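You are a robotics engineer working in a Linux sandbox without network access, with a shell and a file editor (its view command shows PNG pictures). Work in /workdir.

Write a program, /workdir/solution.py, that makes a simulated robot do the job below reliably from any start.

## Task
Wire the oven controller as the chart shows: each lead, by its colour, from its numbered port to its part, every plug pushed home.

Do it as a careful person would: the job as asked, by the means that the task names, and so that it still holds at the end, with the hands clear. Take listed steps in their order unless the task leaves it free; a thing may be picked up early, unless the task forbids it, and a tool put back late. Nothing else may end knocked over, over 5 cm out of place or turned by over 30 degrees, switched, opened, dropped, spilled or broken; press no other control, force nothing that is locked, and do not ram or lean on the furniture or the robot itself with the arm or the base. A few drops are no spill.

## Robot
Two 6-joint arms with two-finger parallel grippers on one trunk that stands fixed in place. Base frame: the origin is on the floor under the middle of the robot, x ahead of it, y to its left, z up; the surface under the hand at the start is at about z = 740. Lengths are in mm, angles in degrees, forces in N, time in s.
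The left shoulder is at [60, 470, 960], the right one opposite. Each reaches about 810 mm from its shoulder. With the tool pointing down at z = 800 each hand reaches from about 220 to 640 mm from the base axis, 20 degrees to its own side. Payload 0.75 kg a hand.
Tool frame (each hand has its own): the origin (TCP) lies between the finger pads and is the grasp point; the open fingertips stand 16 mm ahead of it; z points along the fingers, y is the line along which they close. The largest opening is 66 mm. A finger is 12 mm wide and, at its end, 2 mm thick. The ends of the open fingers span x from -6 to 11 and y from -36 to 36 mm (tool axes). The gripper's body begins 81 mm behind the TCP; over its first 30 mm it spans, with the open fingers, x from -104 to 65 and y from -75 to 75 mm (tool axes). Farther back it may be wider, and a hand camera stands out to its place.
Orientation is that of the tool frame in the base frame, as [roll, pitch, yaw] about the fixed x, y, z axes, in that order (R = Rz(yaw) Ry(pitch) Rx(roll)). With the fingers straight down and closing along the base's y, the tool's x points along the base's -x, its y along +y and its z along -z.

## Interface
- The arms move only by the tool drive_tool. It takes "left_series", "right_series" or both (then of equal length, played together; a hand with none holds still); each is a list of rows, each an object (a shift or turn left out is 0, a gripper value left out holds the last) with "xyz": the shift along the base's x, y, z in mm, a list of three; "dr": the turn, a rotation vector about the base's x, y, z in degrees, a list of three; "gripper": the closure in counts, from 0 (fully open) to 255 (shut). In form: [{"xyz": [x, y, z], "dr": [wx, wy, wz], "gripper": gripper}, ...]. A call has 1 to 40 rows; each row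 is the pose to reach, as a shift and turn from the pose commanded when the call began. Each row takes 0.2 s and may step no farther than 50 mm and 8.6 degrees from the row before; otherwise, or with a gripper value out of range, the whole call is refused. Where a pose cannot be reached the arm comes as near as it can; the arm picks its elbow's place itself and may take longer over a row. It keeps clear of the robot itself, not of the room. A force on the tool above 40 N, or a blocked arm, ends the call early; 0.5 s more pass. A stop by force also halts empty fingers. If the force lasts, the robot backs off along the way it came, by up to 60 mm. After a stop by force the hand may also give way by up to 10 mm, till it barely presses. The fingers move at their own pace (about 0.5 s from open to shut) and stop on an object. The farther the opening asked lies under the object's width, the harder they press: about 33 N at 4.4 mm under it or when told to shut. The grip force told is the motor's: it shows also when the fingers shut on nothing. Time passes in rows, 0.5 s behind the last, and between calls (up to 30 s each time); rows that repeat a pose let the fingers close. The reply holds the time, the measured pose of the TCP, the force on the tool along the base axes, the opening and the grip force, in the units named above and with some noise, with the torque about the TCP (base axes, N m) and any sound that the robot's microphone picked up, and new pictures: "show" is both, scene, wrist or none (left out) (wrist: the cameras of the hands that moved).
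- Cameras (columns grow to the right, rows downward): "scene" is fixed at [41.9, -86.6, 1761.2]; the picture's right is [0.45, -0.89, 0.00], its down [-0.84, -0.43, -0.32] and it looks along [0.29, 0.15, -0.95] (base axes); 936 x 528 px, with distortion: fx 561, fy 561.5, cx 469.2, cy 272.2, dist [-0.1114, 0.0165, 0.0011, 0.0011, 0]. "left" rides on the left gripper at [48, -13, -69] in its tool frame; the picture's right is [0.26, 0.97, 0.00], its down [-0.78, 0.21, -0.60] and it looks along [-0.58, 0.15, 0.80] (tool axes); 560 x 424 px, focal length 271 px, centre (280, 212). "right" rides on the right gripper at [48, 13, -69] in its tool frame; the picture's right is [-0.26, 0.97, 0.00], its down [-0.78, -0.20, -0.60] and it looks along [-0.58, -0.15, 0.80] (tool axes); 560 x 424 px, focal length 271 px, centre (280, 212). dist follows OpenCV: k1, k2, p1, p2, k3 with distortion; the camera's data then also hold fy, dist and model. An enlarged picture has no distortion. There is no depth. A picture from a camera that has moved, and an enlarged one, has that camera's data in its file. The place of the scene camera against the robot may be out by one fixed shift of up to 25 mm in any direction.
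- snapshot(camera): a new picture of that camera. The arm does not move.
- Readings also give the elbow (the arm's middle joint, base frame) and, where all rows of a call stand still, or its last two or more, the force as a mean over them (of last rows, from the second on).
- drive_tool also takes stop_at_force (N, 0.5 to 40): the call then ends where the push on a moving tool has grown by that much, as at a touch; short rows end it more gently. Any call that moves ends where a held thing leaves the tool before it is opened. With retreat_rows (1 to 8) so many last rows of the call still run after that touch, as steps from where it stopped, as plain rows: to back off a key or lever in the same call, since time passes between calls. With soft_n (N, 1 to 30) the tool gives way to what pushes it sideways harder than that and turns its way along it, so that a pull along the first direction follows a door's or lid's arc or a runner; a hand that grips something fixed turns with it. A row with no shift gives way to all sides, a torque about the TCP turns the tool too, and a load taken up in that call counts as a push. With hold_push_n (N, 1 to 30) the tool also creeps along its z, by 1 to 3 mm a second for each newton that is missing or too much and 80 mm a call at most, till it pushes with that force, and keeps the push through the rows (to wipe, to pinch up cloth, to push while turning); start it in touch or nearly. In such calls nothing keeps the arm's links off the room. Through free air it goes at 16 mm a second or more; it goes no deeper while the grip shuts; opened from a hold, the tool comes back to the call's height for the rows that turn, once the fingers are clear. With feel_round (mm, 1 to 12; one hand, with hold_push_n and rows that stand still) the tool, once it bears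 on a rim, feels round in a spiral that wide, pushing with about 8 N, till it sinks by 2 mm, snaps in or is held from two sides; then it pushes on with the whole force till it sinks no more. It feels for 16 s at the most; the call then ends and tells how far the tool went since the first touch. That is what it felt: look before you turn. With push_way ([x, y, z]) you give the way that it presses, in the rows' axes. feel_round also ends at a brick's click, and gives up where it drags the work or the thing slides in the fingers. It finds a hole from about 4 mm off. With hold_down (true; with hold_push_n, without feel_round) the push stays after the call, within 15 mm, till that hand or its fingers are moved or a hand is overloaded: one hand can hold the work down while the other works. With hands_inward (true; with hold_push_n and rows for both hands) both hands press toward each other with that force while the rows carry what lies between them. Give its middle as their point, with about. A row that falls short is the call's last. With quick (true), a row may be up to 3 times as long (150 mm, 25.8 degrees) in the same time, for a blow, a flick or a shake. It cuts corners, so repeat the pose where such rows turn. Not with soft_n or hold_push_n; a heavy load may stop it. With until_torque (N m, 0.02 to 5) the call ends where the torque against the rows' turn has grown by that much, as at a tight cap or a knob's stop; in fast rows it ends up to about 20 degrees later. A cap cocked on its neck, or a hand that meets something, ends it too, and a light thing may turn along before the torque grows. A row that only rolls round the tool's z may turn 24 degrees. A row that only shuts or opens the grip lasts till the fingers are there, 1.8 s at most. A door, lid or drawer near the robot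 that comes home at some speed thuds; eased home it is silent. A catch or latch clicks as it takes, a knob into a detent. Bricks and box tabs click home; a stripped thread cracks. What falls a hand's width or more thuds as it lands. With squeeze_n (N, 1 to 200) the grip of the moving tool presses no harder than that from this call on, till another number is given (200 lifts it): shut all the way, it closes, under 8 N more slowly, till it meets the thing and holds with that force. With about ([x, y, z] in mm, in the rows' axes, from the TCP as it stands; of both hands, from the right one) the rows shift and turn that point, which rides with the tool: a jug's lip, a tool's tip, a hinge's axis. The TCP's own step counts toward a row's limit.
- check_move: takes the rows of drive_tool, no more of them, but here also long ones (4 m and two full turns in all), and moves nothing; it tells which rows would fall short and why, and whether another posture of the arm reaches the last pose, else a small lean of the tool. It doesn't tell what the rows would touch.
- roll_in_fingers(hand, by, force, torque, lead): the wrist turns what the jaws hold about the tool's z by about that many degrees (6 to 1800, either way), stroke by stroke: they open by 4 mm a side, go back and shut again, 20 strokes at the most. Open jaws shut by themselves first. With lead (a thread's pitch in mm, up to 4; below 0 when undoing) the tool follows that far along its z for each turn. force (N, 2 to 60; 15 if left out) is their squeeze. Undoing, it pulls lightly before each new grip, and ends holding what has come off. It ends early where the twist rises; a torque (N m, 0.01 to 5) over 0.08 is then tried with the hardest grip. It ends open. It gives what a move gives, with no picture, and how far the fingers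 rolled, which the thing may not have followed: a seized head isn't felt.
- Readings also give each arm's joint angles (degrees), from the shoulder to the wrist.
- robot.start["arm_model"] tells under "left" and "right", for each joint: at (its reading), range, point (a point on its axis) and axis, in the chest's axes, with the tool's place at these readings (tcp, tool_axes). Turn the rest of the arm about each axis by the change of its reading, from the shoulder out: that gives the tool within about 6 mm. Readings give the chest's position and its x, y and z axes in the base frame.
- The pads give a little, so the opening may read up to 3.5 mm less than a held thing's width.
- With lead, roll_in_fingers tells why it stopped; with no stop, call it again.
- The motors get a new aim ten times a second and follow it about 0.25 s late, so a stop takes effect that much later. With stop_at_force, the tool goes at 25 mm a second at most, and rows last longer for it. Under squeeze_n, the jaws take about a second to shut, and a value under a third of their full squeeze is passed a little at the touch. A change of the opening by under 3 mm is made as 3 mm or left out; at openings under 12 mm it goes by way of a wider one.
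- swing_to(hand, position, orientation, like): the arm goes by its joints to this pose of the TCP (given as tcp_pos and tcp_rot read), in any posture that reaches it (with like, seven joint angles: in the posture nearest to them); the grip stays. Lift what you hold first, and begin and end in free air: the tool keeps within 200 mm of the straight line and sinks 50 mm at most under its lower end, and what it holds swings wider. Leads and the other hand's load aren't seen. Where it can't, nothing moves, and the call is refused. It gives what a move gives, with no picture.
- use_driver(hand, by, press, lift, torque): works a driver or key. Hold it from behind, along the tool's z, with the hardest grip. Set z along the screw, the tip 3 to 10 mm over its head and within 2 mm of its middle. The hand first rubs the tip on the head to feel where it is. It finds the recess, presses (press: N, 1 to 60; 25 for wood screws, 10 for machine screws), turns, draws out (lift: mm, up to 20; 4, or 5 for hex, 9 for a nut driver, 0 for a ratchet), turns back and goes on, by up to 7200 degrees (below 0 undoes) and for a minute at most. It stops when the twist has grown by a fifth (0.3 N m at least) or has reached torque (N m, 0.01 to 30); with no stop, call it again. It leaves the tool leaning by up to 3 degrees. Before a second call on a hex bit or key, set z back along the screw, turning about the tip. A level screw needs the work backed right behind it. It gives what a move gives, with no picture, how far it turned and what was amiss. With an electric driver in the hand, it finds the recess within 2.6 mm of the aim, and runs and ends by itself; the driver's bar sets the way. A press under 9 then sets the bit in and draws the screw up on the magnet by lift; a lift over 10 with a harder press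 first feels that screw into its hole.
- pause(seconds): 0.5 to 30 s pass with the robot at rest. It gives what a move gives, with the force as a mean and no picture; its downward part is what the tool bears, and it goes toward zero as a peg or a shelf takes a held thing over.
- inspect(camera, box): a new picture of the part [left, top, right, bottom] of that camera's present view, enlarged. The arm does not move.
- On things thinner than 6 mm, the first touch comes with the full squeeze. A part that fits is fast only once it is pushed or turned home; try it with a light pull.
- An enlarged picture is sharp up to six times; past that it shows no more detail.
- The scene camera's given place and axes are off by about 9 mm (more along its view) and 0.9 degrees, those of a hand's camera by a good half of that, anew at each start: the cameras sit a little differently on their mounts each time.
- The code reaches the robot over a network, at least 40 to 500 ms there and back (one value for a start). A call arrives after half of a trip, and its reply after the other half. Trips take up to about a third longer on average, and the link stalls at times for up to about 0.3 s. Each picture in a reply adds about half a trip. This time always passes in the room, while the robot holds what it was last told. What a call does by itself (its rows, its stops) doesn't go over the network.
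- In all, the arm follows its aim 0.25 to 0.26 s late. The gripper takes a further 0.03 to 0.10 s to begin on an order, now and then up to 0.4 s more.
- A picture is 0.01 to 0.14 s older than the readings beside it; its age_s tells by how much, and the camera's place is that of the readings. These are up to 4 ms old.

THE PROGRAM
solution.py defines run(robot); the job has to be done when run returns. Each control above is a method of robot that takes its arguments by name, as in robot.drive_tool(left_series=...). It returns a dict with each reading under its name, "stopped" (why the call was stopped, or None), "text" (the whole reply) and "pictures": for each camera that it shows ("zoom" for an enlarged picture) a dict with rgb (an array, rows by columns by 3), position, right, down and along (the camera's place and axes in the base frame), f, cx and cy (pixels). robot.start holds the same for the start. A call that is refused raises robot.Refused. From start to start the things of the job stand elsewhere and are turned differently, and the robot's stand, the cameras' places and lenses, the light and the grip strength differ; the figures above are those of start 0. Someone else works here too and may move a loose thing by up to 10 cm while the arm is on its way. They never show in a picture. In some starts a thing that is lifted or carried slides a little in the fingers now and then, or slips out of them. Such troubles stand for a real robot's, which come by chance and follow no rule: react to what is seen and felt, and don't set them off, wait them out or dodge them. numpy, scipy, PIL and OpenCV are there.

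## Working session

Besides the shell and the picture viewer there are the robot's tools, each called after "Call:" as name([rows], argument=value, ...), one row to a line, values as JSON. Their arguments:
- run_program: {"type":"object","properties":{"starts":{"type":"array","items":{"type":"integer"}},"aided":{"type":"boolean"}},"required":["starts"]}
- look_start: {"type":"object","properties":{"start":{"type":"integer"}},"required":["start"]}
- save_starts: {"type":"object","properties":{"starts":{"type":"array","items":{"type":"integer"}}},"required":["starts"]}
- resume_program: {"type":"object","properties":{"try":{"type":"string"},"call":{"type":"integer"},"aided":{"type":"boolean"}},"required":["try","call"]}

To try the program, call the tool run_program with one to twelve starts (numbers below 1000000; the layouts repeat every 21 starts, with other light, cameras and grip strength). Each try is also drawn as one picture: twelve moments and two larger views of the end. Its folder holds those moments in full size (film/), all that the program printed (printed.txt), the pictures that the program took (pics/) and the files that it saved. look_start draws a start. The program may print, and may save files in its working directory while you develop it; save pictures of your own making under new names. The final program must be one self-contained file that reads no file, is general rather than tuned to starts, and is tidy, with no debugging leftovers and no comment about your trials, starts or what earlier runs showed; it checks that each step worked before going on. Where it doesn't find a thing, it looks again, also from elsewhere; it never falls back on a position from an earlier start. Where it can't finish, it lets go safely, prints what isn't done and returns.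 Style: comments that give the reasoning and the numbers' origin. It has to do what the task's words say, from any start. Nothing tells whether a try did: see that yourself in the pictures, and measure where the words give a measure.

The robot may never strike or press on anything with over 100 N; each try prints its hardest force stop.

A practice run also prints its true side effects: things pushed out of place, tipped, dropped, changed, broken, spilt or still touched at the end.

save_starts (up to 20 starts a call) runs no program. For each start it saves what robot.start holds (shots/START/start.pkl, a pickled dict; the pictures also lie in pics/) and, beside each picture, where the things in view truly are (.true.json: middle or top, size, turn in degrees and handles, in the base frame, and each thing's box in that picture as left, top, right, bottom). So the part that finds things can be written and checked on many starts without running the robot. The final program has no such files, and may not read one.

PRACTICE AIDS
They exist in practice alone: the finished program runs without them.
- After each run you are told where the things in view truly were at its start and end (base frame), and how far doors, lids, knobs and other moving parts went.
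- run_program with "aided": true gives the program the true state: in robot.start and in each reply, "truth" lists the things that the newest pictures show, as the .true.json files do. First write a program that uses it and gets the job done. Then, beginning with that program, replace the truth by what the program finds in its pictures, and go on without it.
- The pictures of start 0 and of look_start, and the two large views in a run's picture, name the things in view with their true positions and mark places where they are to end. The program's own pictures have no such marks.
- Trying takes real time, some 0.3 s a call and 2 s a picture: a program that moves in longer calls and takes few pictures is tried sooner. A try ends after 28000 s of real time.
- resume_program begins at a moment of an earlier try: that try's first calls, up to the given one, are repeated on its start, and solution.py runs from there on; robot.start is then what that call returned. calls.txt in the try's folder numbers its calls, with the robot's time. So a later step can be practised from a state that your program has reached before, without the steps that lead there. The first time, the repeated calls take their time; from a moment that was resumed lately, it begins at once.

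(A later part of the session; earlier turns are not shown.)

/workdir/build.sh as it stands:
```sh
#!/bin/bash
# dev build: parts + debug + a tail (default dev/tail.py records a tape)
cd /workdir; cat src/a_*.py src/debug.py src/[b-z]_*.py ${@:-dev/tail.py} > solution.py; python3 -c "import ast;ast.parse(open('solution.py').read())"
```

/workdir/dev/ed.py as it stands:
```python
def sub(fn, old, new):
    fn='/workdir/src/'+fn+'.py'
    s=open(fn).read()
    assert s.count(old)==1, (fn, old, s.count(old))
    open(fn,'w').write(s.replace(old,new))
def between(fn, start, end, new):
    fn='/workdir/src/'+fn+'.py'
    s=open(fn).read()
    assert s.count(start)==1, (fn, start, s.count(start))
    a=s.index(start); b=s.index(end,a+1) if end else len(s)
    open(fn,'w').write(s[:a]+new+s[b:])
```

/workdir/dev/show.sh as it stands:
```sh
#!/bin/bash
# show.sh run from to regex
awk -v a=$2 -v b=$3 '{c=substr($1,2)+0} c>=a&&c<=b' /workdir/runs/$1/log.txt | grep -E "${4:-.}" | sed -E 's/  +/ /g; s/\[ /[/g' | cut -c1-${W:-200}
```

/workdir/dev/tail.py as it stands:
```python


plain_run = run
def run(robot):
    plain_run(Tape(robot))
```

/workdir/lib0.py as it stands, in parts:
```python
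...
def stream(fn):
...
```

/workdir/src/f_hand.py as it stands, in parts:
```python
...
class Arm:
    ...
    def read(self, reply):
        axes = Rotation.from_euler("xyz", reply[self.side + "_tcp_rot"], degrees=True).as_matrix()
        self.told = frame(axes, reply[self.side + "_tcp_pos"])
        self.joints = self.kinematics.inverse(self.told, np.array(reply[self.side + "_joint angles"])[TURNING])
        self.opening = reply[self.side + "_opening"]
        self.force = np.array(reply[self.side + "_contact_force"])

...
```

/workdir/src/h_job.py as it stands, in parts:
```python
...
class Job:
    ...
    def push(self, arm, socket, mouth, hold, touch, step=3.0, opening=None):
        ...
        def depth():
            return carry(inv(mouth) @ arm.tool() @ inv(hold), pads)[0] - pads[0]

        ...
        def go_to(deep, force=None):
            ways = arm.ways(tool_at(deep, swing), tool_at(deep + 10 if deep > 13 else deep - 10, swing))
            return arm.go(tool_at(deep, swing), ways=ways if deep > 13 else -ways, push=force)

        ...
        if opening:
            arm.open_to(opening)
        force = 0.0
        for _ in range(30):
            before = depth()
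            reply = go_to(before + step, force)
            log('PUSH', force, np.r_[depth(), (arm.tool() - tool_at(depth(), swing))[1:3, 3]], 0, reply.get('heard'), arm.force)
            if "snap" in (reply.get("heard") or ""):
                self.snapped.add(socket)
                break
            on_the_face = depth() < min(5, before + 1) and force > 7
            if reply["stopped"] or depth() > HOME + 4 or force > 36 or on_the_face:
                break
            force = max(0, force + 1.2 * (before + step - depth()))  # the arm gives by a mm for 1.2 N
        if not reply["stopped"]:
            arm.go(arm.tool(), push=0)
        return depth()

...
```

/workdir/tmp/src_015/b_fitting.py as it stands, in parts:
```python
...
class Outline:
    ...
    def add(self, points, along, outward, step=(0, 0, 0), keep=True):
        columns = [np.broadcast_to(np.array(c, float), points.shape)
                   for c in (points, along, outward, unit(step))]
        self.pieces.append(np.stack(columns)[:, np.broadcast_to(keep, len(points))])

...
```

```bash
cd /workdir && python - <<'EOF'
exec(open('dev/ed.py').read())
sub('h_job','''                self.snapped.add(socket)
                break
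            on_the_face''','''                self.snapped.add(socket)
                if not reply["stopped"]:  # it snaps up to 2 mm before the barrel meets the face
                    reply = go_to(depth() + 3, min(force + 3, 28))
                break
            on_the_face''')
EOF
./build.sh; cat dev/moves.sh; for r in 21 24 26; do echo == $r; dev/moves.sh 015_start$r; done | cut -c1-130
```

```text
#!/bin/bash
grep -E "MOVE|TROUBLE|at grasp|cords" /workdir/runs/$1/log.txt | sed -E 's/  +/ /g; s/\[ /[/g' | awk '/MOVE/{m=$0; next} /cords/{c=$4; next} /at grasp/{print m, "| near",c, "open",$NF; next} {print}' | cut -c1-140
== 21
[20 28s] MOVE green [-95.46 -341.05 29.23] right (0, 0) [-112. -516. 0.] 5.94 (-1, 445) | near False open 12.4
[35 48s] MOVE green [-118.82 -298.99 45.36] right (0, 0) [-112. -468. 0.] 3.61 (-1, 445) | near True open 12.4
[70 91s] MOVE red [-49.46 251.31 -0.06] left (0, 0) [-112. 396. 0.] 5.79 (1, 339) | near True open 12.4
[102 130s] MOVE red [-56.4 202.27 -16.2 ] left (20, 0) [-112. 348. 25.] 3.7 (1, 339) | near False open 12.7
[119 154s] MOVE white [-103.94 145.66 -23.77] left (8, 0) [-112. 276. 0.] 6.28 (1, 235) | near False open 12.4
[134 176s] MOVE white [-96.8 91.97 -26.12] left (8, 0) [-112. 228. 0.] 6.63 (1, 235) | near False open 12.4
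[152 201s] MOVE yellow [-71.16 -227.13 21.2 ] right (8, 0) [-112. -348. 0.] 6.59 (-1, 245) | near False open 12.4
[167 222s] MOVE yellow [-89.48 -179.81 25.51] right (8, 0) [-112. -252. 0.] 3.62 (-1, 245) | near False open 12.4
[182 243s] MOVE blue [-79.91 -103.28 -32.64] right (25, 0) GAS 5.84 None | near False open 12.4
[224 302s] MOVE blue [-46.56 -76.45 13.16] right (30, 0) [-152. 12. 0.] 5.5 None | near True open 12.4
[256 347s] MOVE blue [-154.3 10.12 57.19] left (20, 0) port 1 3.38 None | near False open 12.4
[296 403s] MOVE yellow [-110.23 -252.85 -3.07] right (30, 0) [-112. 12. 0.] 10.28 None | near False open 12.4
[311 427s] MOVE yellow [-113.43 -330.38 -73.18] right (30, 0) port 4 7.02 None | near True open 12.4
[373 506s] MOVE yellow [-121.15 14.82 28.25] left (25, 0) SONDA 2.78 None | near False open 12.4
[414 559s] MOVE white [-112.68 226.19 10.21] left (30, 0) [-112. -108. 0.] 14.03 None | near False open 12.4
[429 583s] MOVE white [-110.08 274.67 73.59] left (30, 0) [-112. -60. -25.] 10.83 None | near True open 12.7
[469 640s] MOVE white [-119.95 -114.15 -42.54] right (20, 0) ALARME 6.46 None | near False open 12.4
[506 689s] MOVE white [-84.57 -71.53 59.85] right (25, 0) port 5 2.73 None | near True open 12.4
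[559 757s] MOVE red [-203.19 48.04 94.92] left (25, 0) port 3 6.99 None | near True open 12.4
[633 858s] MOVE red [-175.16 -7.79 111.29] right (20, 0) FAISCA 2.59 None | near True open 13.0
[656 891s] TROUBLE the right hand was held back
[658 893s] MOVE red [-174.59 -28.86 117.22] right (25, 0) FAISCA 2.66 None | near True open 13.0
[717 969s] MOVE green [-113.1 -467.34 -4.84] right (0, 0) [-232. -60. 25.] 21.3 None | near False open 12.4
[736 998s] MOVE green [-164. -385.28 -58.37] right (0, 0) [-212. -156. -55.] 14.94 None | near False open 12.7
[754 1031s] MOVE green [-234.56 -54.57 0.19] left (0, 0) [-212. 204. 25.] 11.49 None | near False open 12.7
[769 1057s] MOVE green [-210.07 -146.71 -69.33] left (30, 0) port 2 6.51 None | near False open 12.7
[810 1110s] MOVE green [-213.5 197.85 75.25] left (25, 0) FONTE 2.67 None | near False open 12.4
== 24
[20 24s] MOVE green [-77.62 -376.36 -11.57] right (0, 180) [-112. -492. 25.] 6.18 (-1, 445) | near True open 12.5
[55 81s] MOVE green [-42.89 -335.27 5.66] right (20, 0) [-112. -444. -25.] 6.04 (-1, 445) | near True open 12.5
[88 118s] MOVE white [-80.72 182.18 27.88] left (8, 0) [-112. 276. -25.] 5.93 (1, 235) | near False open 12.5
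[107 143s] MOVE white [-53.59 154.12 -21.59] left (8, 0) [-212. 252. 0.] 6.46 (1, 235) | near False open 12.5
[125 167s] MOVE yellow [-68.62 -208.41 -20.33] right (8, 0) [-112. -300. 0.] 5.7 (-1, 245) | near False open 12.5
[140 187s] MOVE yellow [-50.01 -166.03 10.72] right (8, 0) [-112. -252. 0.] 3.33 (-1, 245) | near False open 12.3
[155 206s] MOVE blue [-102.13 -73.7 -15.85] right (25, 0) GAS 5.09 None | near False open 12.5
[193 251s] MOVE blue [-92.52 -27.83 33.46] left (25, 0) port 1 4.02 None | near False open 12.5
[230 297s] MOVE yellow [-111.9 -251.67 -11.73] right (30, 0) [-112. 12. 0.] 9.99 None | near False open 12.5
[245 318s] MOVE yellow [-109.44 -291.3 -60.85] right (30, 0) port 4 6.59 None | near False open 12.5
[307 393s] MOVE yellow [-113.31 14.06 32.13] left (25, 0) SONDA 2.86 None | near False open 12.3
[346 439s] MOVE white [-210.6 252.7 2.25] left (15, 0) [-112. -108. 0.] 15.16 None | near False open 12.5
[363 463s] MOVE white [-116.38 235.86 67.66] left (30, 0) [-112. -60. -25.] 11.06 None | near False open 12.5
[379 491s] MOVE white [-108.84 -107.9 -37.04] right (20, 0) ALARME 6.38 None | near False open 12.5
[415 533s] MOVE white [-102.18 -74.41 66.03] right (25, 0) port 5 2.78 None | near True open 12.5
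[466 592s] MOVE red [-58. 319.83 -9.09] left (0, 0) [-192. 204. 0.] 14.98 None | near True open 12.5
[499 630s] MOVE red [-56.7 364.7 13.86] left (8, 0) [-112. 276. 0.] 12.56 None | near False open 12.5
[516 652s] MOVE red [-185.94 202.28 -51.9 ] left (8, 0) [-212. -36. 0.] 11.9 None | near True open 12.5
[558 701s] MOVE red [-222.1 -28.99 -51.27] right (15, 180) [-212. -108. -25.] 9.65 None | near True open 12.5
[590 742s] MOVE red [-138.3 221.14 62.56] left (30, 0) port 3 6.29 None | near True open 12.3
[647 808s] MOVE red [-207.43 -110.97 -64.59] right (20, 0) FAISCA 2.57 None | near False open 12.5
[687 858s] MOVE green [-108.93 -443.09 -27.59] right (0, 0) [-232. -60. 25.] 19.71 None | near False open 12.5
[746 932s] MOVE green [-221.28 -321.56 -146.05] right (0, 180) [-212. -156. -55.] 13.85 None | near True open 12.5
[780 976s] MOVE green [-231.74 -64.43 60.13] left (15, 180) [-112. 132. 0.] 9.04 None | near True open 12.5
[822 1030s] MOVE green [-196.88 -135.19 -157.91] right (30, 0) port 2 9.99 None | near True open 12.5
[876 1100s] MOVE green [-114.48 137.56 76.66] left (25, 0) FONTE 2.69 None | near True open 12.5
== 26
[20 31s] MOVE green [-83.98 -309.27 -24.19] right (0, 0) [-112. -588. 25.] 6.17 (-1, 549) | near False open 12.5
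[35 58s] MOVE green [-64.8 -269.18 52.49] right (8, 0) [-112. -540. -25.] 8.61 (-1, 549) | near True open 12.5
[73 112s] MOVE yellow [-102.1 -275.84 58.81] right (0, 0) [-112. -468. 0.] 6.43 (-1, 445) | near True open 12.5
[107 160s] MOVE yellow [-118.1 -185.43 66.72] right (0, 0) [-232. -444. -25.] 7.95 (-1, 445) | near True open 12.5
[144 215s] MOVE blue [-56.33 -40.61 0.26] left (30, 0) port 1 5.89 None | near True open 12.2
[198 290s] MOVE blue [-54.75 -86.43 -27.97] right (25, 0) GAS 2.82 None | near False open 12.2
[238 350s] MOVE white [-57.96 116.56 -15.96] left (20, 0) [-212. -132. -25.] 12.49 None | near False open 12.5
[253 377s] MOVE white [-52.59 151.63 36.71] left (30, 0) [-112. -60. 0.] 8.7 None | near False open 12.5
[270 409s] MOVE white [-213.98 -130.43 -64.54] right (20, 0) ALARME 6.31 None | near False open 12.5
[308 467s] MOVE white [-108.23 -79.25 65.28] right (25, 0) port 5 2.83 None | near False open 12.5
[348 528s] MOVE red [-66.28 227.01 5.14] left (15, 0) [-212. -36. 0.] 11.19 None | near False open 12.5
[366 561s] MOVE red [-215.85 -24.58 -53.03] right (15, 180) [-212. -108. -25.] 9.88 None | near False open 12.5
[382 592s] MOVE red [-110.52 219.29 56.73] left (30, 0) port 3 6.32 None | near False open 12.5
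[418 648s] MOVE red [-211.74 -110.13 -66.76] right (20, 0) FAISCA 2.57 None | near False open 12.5
[457 708s] MOVE yellow [-226.6 -447.83 -47.15] right (15, 180) [-212. -12. -25.] 14.43 None | near False open 12.5
[477 747s] MOVE yellow [-149.87 -351.43 -47.07] right (30, 0) port 4 9.23 None | near True open 12.5
[517 806s] TROUBLE the yellow plug has shifted too far in the fingers
[519 808s] MOVE yellow [-191.67 -343.98 -36.93] right (25, 0) port 4 9.49 None | near False open 12.5
[559 869s] MOVE yellow [-213.47 -8.74 26.05] left (20, 0) SONDA 3.08 None | near True open 12.5
[632 972s] MOVE green [-155.33 -209.01 -76.59] right (30, 0) [-192. 84. 25.] 14.79 None | near True open 12.5
[674 1039s] MOVE green [-210.89 -183.81 -68.52] left (30, 0) port 2 8.2 None | near False open 12.5
[714 1096s] MOVE green [-145.14 69.2 -22.22] left (25, 0) FONTE 2.69 None | near True open 12.5
```

```bash
cd /workdir && cat dev/t38.py | cut -c1-250; cat > dev/leads.py <<'EOF'
# true plug places over time: leads.py run from to [colours]
import sys; sys.path.insert(0,'.'); from lib0 import *
T=stream(f'runs/{sys.argv[1]}/tape.pkl'); a,b=map(int,sys.argv[2:4]); cols=sys.argv[4] if len(sys.argv)>4 else 'rwbyg'; last={}
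for n in range(a,b):
    tr=T[n][2].get('truth') or []
    for c in cols:
        P=sorted([(*map(int,t['centre']),int(t['yaw'])+90) for t in tr if t['name'][0]==c and 'plug' in t['name']],key=lambda p:p[1])
        if P and (c not in last or any(min(np.abs(np.array(p[:3])-q[:3]).max() for q in last[c])>12 for p in P)): print(n,c,*P); last[c]=np.array(P)
EOF
python dev/leads.py 015_start21 400 560 rw
```

```text
import pickle,sys
exec(open('solution.py').read()); LOGFILE[0]=None
log=lambda *a:0
ims=[]
for n in map(int,sys.argv[1:]):
    s=pickle.load(open(f'shots/{n}/start.pkl','rb')); v=View(s['pictures']['scene'])
    p,h=find_board(v,0); B=pose(p,h); cam=inv(B)@v.told
    xs=np.arange(200,-420,-3.); ys=np.arange(850,-900,-3.)
    G=np.stack([*np.meshgrid(xs,ys,indexing='ij'),np.zeros((len(xs),len(ys)))],-1)
    uv=np.clip(v.pixels(cam,G),-9,9999); im=np.uint8(sample(v.rgb,uv)*v.shows(uv)[...,None])[...,::-1].copy()
    for y in range(-800,801,200): cv2.line(im,(int((850-y)/3),0),(int((850-y)/3),len(xs)),(0,255,255) if y else (0,0,255),1)
    for x in (0,-200,-300): cv2.line(im,(0,int((200-x)/3)),(len(ys),int((200-x)/3)),(255,255,0),1)
    cv2.putText(im,f'{n} {p[0]:.0f} {p[1]:.0f}',(3,14),0,.5,(255,255,255),2); ims.append(im)
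cv2.imwrite('tmp/m.png',np.vstack([np.hstack(ims[k:k+2]) for k in range(0,len(ims),2)]))
400 r (390, 378, 747, 50) (390, 420, 747, 46)
400 w (392, 248, 747, 11) (398, 299, 747, 14)
422 w (392, -84, 768, 1) (387, 305, 747, 75)
424 w (382, -103, 747, -51) (387, 304, 747, 75)
438 r (384, 330, 747, 65) (387, 418, 747, 58)
438 w (383, -101, 747, -51) (372, 252, 760, 75)
439 w (383, -102, 747, -51) (372, 252, 778, 74)
440 w (382, -102, 747, -51) (373, 252, 795, 75)
441 w (382, -102, 747, -51) (374, 251, 814, 75)
442 w (382, -102, 747, -51) (372, 253, 829, 75)
443 w (382, -102, 747, -51) (373, 253, 845, 75)
444 r (378, 315, 748, 82) (379, 409, 747, 69)
444 w (382, -102, 747, -51) (375, 233, 844, 68)
445 w (382, -102, 747, -51) (378, 212, 845, 60)
446 r (376, 306, 748, 76) (374, 394, 747, 70)
446 w (382, -102, 747, -51) (380, 190, 845, 53)
447 w (382, -102, 747, -51) (382, 169, 845, 46)
448 w (382, -102, 747, -51) (383, 150, 845, 40)
449 r (375, 297, 748, 74) (367, 374, 747, 70)
449 w (382, -102, 747, -51) (386, 128, 845, 32)
450 w (382, -102, 747, -51) (386, 106, 844, 25)
451 r (373, 283, 748, 76) (360, 356, 747, 72)
451 w (382, -102, 747, -51) (387, 84, 845, 18)
452 w (382, -102, 747, -50) (389, 63, 846, 11)
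453 r (373, 281, 747, 77) (355, 338, 747, 74)
453 w (382, -102, 747, -50) (391, 42, 845, 4)
454 w (382, -102, 747, -48) (392, 20, 846, -3)
455 r (374, 277, 747, 77) (348, 314, 747, 77)
455 w (382, -102, 747, -47) (392, -3, 847, -10)
456 w (381, -102, 747, -46) (392, -22, 846, -17)
457 r (374, 273, 747, 78) (343, 296, 747, 80)
457 w (381, -101, 747, -44) (392, -43, 846, -24)
458 w (382, -101, 747, -44) (392, -44, 828, -24)
459 w (382, -101, 747, -44) (391, -44, 809, -24)
460 w (382, -101, 747, -44) (391, -44, 789, -24)
461 w (382, -101, 747, -44) (391, -46, 772, -24)
462 w (382, -101, 747, -44) (392, -44, 748, -24)
477 r (309, 48, 747, 102) (290, 84, 747, 83)
477 w (442, -373, 779, 0) (415, -43, 747, 60)
482 w (456, -375, 779, 0) (415, -43, 747, 60)
487 w (470, -375, 779, 0) (415, -43, 747, 60)
496 w (489, -375, 780, 0) (415, -43, 747, 60)
514 r (315, 16, 747, 87) (290, 84, 747, 83)
514 w (491, -375, 780, 0) (386, -89, 759, 60)
515 w (491, -375, 780, 0) (386, -90, 776, 60)
516 w (491, -375, 780, 0) (388, -88, 795, 60)
517 w (491, -375, 780, 0) (388, -89, 812, 60)
518 w (491, -375, 780, 0) (385, -88, 829, 60)
519 w (491, -375, 780, 0) (386, -89, 847, 60)
520 w (491, -375, 780, 0) (402, -83, 844, 45)
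522 w (491, -375, 780, 0) (427, -66, 847, 16)
523 w (491, -375, 780, 0) (440, -60, 848, 0)
524 w (491, -375, 780, 0) (439, -61, 830, 0)
525 w (491, -375, 780, 0) (440, -60, 814, 0)
526 w (491, -375, 780, 0) (440, -60, 798, 0)
527 w (491, -375, 780, 0) (439, -59, 780, 0)
532 w (491, -375, 780, 0) (455, -60, 780, 0)
537 w (491, -375, 780, 0) (470, -60, 780, 0)
547 w (491, -375, 780, 0) (483, -60, 780, -1)
```

```bash
cd /workdir && cat dev/pics.py | cut -c1-250; grep -n 'picture' runs/015_start21/log.txt | awk '{print $1,$4}' | sed 's/.*\[//' | tr '\n' ' ' | cut -c1-1500; python dev/pics.py runs/015_start21 3 0.8 6 118 133 151 414 429
```

```text
# pics.py run cols scale call... : montage of tape pictures (nearest picture at or after the call), hand pictures turned upright
import sys,pickle,cv2,numpy as np; sys.path.insert(0,'.'); from lib0 import stream
T=stream(sys.argv[1]+'/tape.pkl'); cols,sc=int(sys.argv[2]),float(sys.argv[3]); ims=[]
for n in map(int,sys.argv[4:]):
    while not T[n][2]['pictures']: n+=1
    k,p=next(iter(T[n][2]['pictures'].items())); im=cv2.imdecode(p['rgb'],1)[...,::-1]
    if k!='scene': im=im[::-1,::-1]
    im=cv2.resize(np.ascontiguousarray(im),(int(560*sc),int(560*sc*im.shape[0]/im.shape[1])),interpolation=cv2.INTER_CUBIC if sc*560>im.shape[1] else cv2.INTER_AREA)
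    cv2.putText(im,f'{n} {k}',(5,15),0,.5,(0,255,255),1); ims.append(im)
H=max(i.shape[0] for i in ims);W=ims[0].shape[1]; M=np.zeros(((len(ims)+cols-1)//cols*H,cols*W,3),np.uint8)
for k,i in enumerate(ims): M[k//cols*H:k//cols*H+i.shape[0],k%cols*W:k%cols*W+W]=i
cv2.imwrite('tmp/m.png',M)
4 left 6 left 8 right 10 right 12 left 13 left 15 left 18 right 20 right 22 right 33 right 35 right 37 right 65 right 68 left 70 left 72 left 100 left 102 left 104 left 115 left 117 left 119 left 121 left 132 left 134 left 136 left 147 left 150 right 152 right 154 right 165 right 167 right 169 right 180 right 182 right 184 right 191 right 193 right 218 right 221 left 224 right 226 right 253 right 256 left 258 left 265 left 267 left 291 left 294 right 296 right 298 right 309 right 311 right 313 right 343 right 345 right 370 right 373 left 375 left 382 left 384 left 410 left 412 left 414 left 416 left 427 left 429 left 431 left 466 left 469 right 471 right 478 right 480 right 502 right 504 right 506 right 508 right 528 right 530 right 554 right 556 right 559 left 561 left 584 left 586 left 609 left 611 left 630 left 633 right 635 right 656 right 658 right 660 right 688 right 690 right 713 right 715 right 717 right 719 right 730 right 732 right 734 right 736 right 738 right 749 right 752 left 754 left 756 left 767 left 769 left 771 left 779 left 781 left 808 left 810 left 812 left 819 left 821 left 845 left 848 right 850 right 852 right 854 right 857 left 859 left 
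```

View /workdir/tmp/m.png

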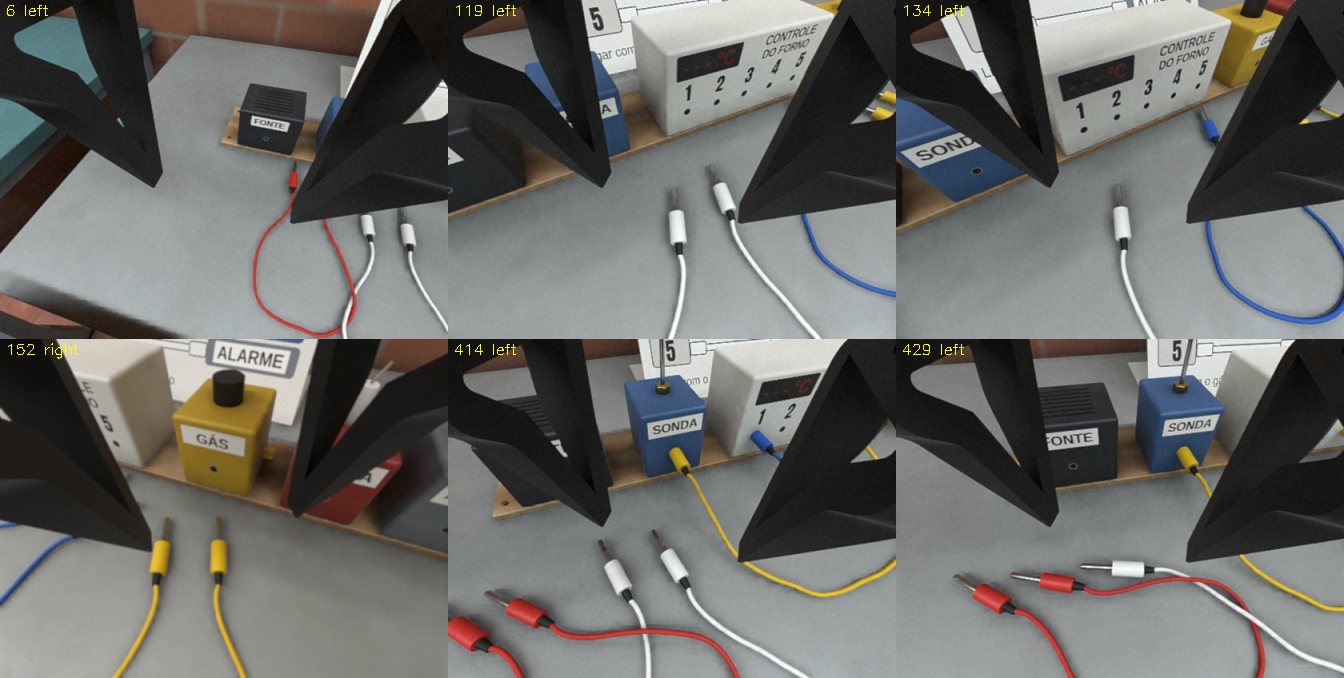

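```bash
cd /workdir && W=150 dev/show.sh 015_start23 318 352 'locate|barrel|PUSH|entry'; W=150 dev/show.sh 015_start23 483 500 'locate|barrel|PUSH|entry'; python - <<'EOF'
import sys; sys.path.insert(0,'/workdir'); from lib0 import *
T=stream('/workdir/runs/015_start23/tape.pkl')
for n in [322,325,326,329,337,338,341,349,350,351,352,488,489,492,500,501,502]:
    print(n,[(t['centre'],t['yaw'],t['tilt']) for t in T[n][2]['truth'] if t['name']==('white plug' if n<400 else 'red plug') and t['centre'][2]>770 and t['centre'][0]<535])
EOF
W=170 dev/show.sh 015_start26 508 518 'barrel|entry|TROUBLE'; W=170 dev/show.sh 015_start27 1 900 'TROUBLE'; grep -B8 TROUBLE runs/015_start27/log.txt | grep -E 'barrel|picture|MOVE'
```

```text
[320 489s] barrel white [-0.82 0.97 1.74] [0.95 0.23 -0.84 0.15 -2.63] 39 0.63
[320 489s] entry port 5 0.56 7
[322 491s] locate right [0.02 -0. 0.04 -0.14 0.16 0.05] 67 0.94 True 1
[326 497s] PUSH 0.0 [0.25 1.34 -1.67] 0 None [-14.3 -14.5 5.4]
[327 498s] PUSH 1.38 [0.23 1.41 -1.62] 0 None [-16.5 -13.4 6.3]
[328 499s] PUSH 5.01 [0.39 1.41 -1.67] 0 None [-19.9 -12.9 5. ]
[329 501s] PUSH 8.42 [0.48 1.3 -1.76] 0 None [-16.1 -3.8 5.4]
[332 503s] barrel white [-1.09 -1.92 -7.25] [0.56 -0.1 0.27 -1.07 0.69] 27 0.46
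[332 503s] entry port 5 0.29 7
[334 505s] locate right [-0.05 0.02 0.05 -0.23 -0.29 -0.27] 114 0.94 True 1
[338 511s] PUSH 0.0 [-0.25 -0.58 -0.39] 0 None [-9.6 -11.1 5.8]
[339 512s] PUSH 0.54 [-0.14 0.59 -1.26] 0 None [-14.5 -13.4 4.4]
[340 514s] PUSH 4.01 [0.03 0.99 -1.47] 0 None [-18.7 -14.1 5.7]
[341 515s] PUSH 7.4 [0.07 1.09 -1.74] 0 None [-20.7 -12.8 7.1]
[344 518s] barrel white [-2.34 2.26 6.72] [1.73 0.24 -0.4 0.53 0.03] 45 0.7
[344 518s] entry port 5 0.59 7
[346 520s] locate right [0.06 0. -0.02 -0.08 0.14 0.21] 80 0.94 True 1
[350 526s] PUSH 0.0 [-0.88 -0.04 0.33] 0 None [-11.1 -12.3 3.2]
[351 527s] PUSH 0.77 [1.4 0.24 0.19] 0 None [-11.3 -13.4 2.4]
[352 528s] PUSH 1.63 [5.17 0.04 -0.03] 0 None [-10.9 -12. 3.3]
[483 738s] barrel red [0.62 0.37 2.11] [-1.73 0.35 1.61 -0.65 -1.02] 37 0.56
[483 738s] entry FAISCA 0.16 0
[485 740s] locate right [-0.02 -0.04 0.07 -0.06 0.06 0.29] 45 0.92 True 1
[489 745s] PUSH 0.0 [0.39 -0.17 -0.78] 0 None [-19.8 -6.6 7.3]
[490 747s] PUSH 2.28 [0.46 -0.27 -1.18] 0 None [-22.1 -6.6 7. ]
[491 748s] PUSH 5.8 [0.36 -0.27 -1.68] 0 None [-17.2 -2.8 9.9]
[492 749s] PUSH 9.52 [0.47 -0.47 -2.07] 0 None [-23.8 -3.6 9.1]
[495 752s] barrel red [-0.23 -0.44 -0.17] [0.57 -0.36 -0.62 -0.18 0.17] 49 0.73
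[495 752s] entry FAISCA 0.13 0
[497 754s] locate right [0.01 -0.01 -0.05 -0.08 -0.21 -0. ] 55 0.93 True 1
322 [([493.0, -59.0, 777.0], -90.0, 89)]
325 [([509.0, -59.0, 778.0], -90.0, 90)]
326 [([511.0, -59.0, 778.0], -90.0, 90)]
329 [([511.0, -59.0, 778.0], -90.0, 90)]
337 [([509.0, -61.0, 782.0], -90.0, 97)]
338 [([511.0, -61.0, 782.0], -90.0, 97)]
341 [([511.0, -59.0, 781.0], -90.0, 96)]
349 [([509.0, -60.0, 781.0], -90.0, 90)]
350 [([511.0, -60.0, 781.0], -90.0, 90)]
351 [([513.0, -60.0, 781.0], -90.0, 90)]
352 [([517.0, -60.0, 780.0], -90.0, 90)]
488 [([510.0, -281.0, 778.0], -91.0, 88)]
489 [([511.0, -280.0, 778.0], -91.0, 88)]
492 [([511.0, -281.0, 777.0], -90.0, 89)]
500 [([509.0, -280.0, 780.0], -90.0, 90)]
501 [([510.0, -281.0, 780.0], -89.0, 90)]
502 [([514.0, -280.0, 780.0], -89.0, 90)]
[511 793s] barrel yellow [-1.46 -1.36 -3.72] [-0.23 0.07 -0.1 -0.25 0.12] 58 0.71
[511 793s] entry port 4 inf -14
[517 806s] TROUBLE the yellow plug has shifted too far in the fingers
[736 926s] TROUBLE the green plug does not sit well in the fingers
[736 926s] picture left 271
```

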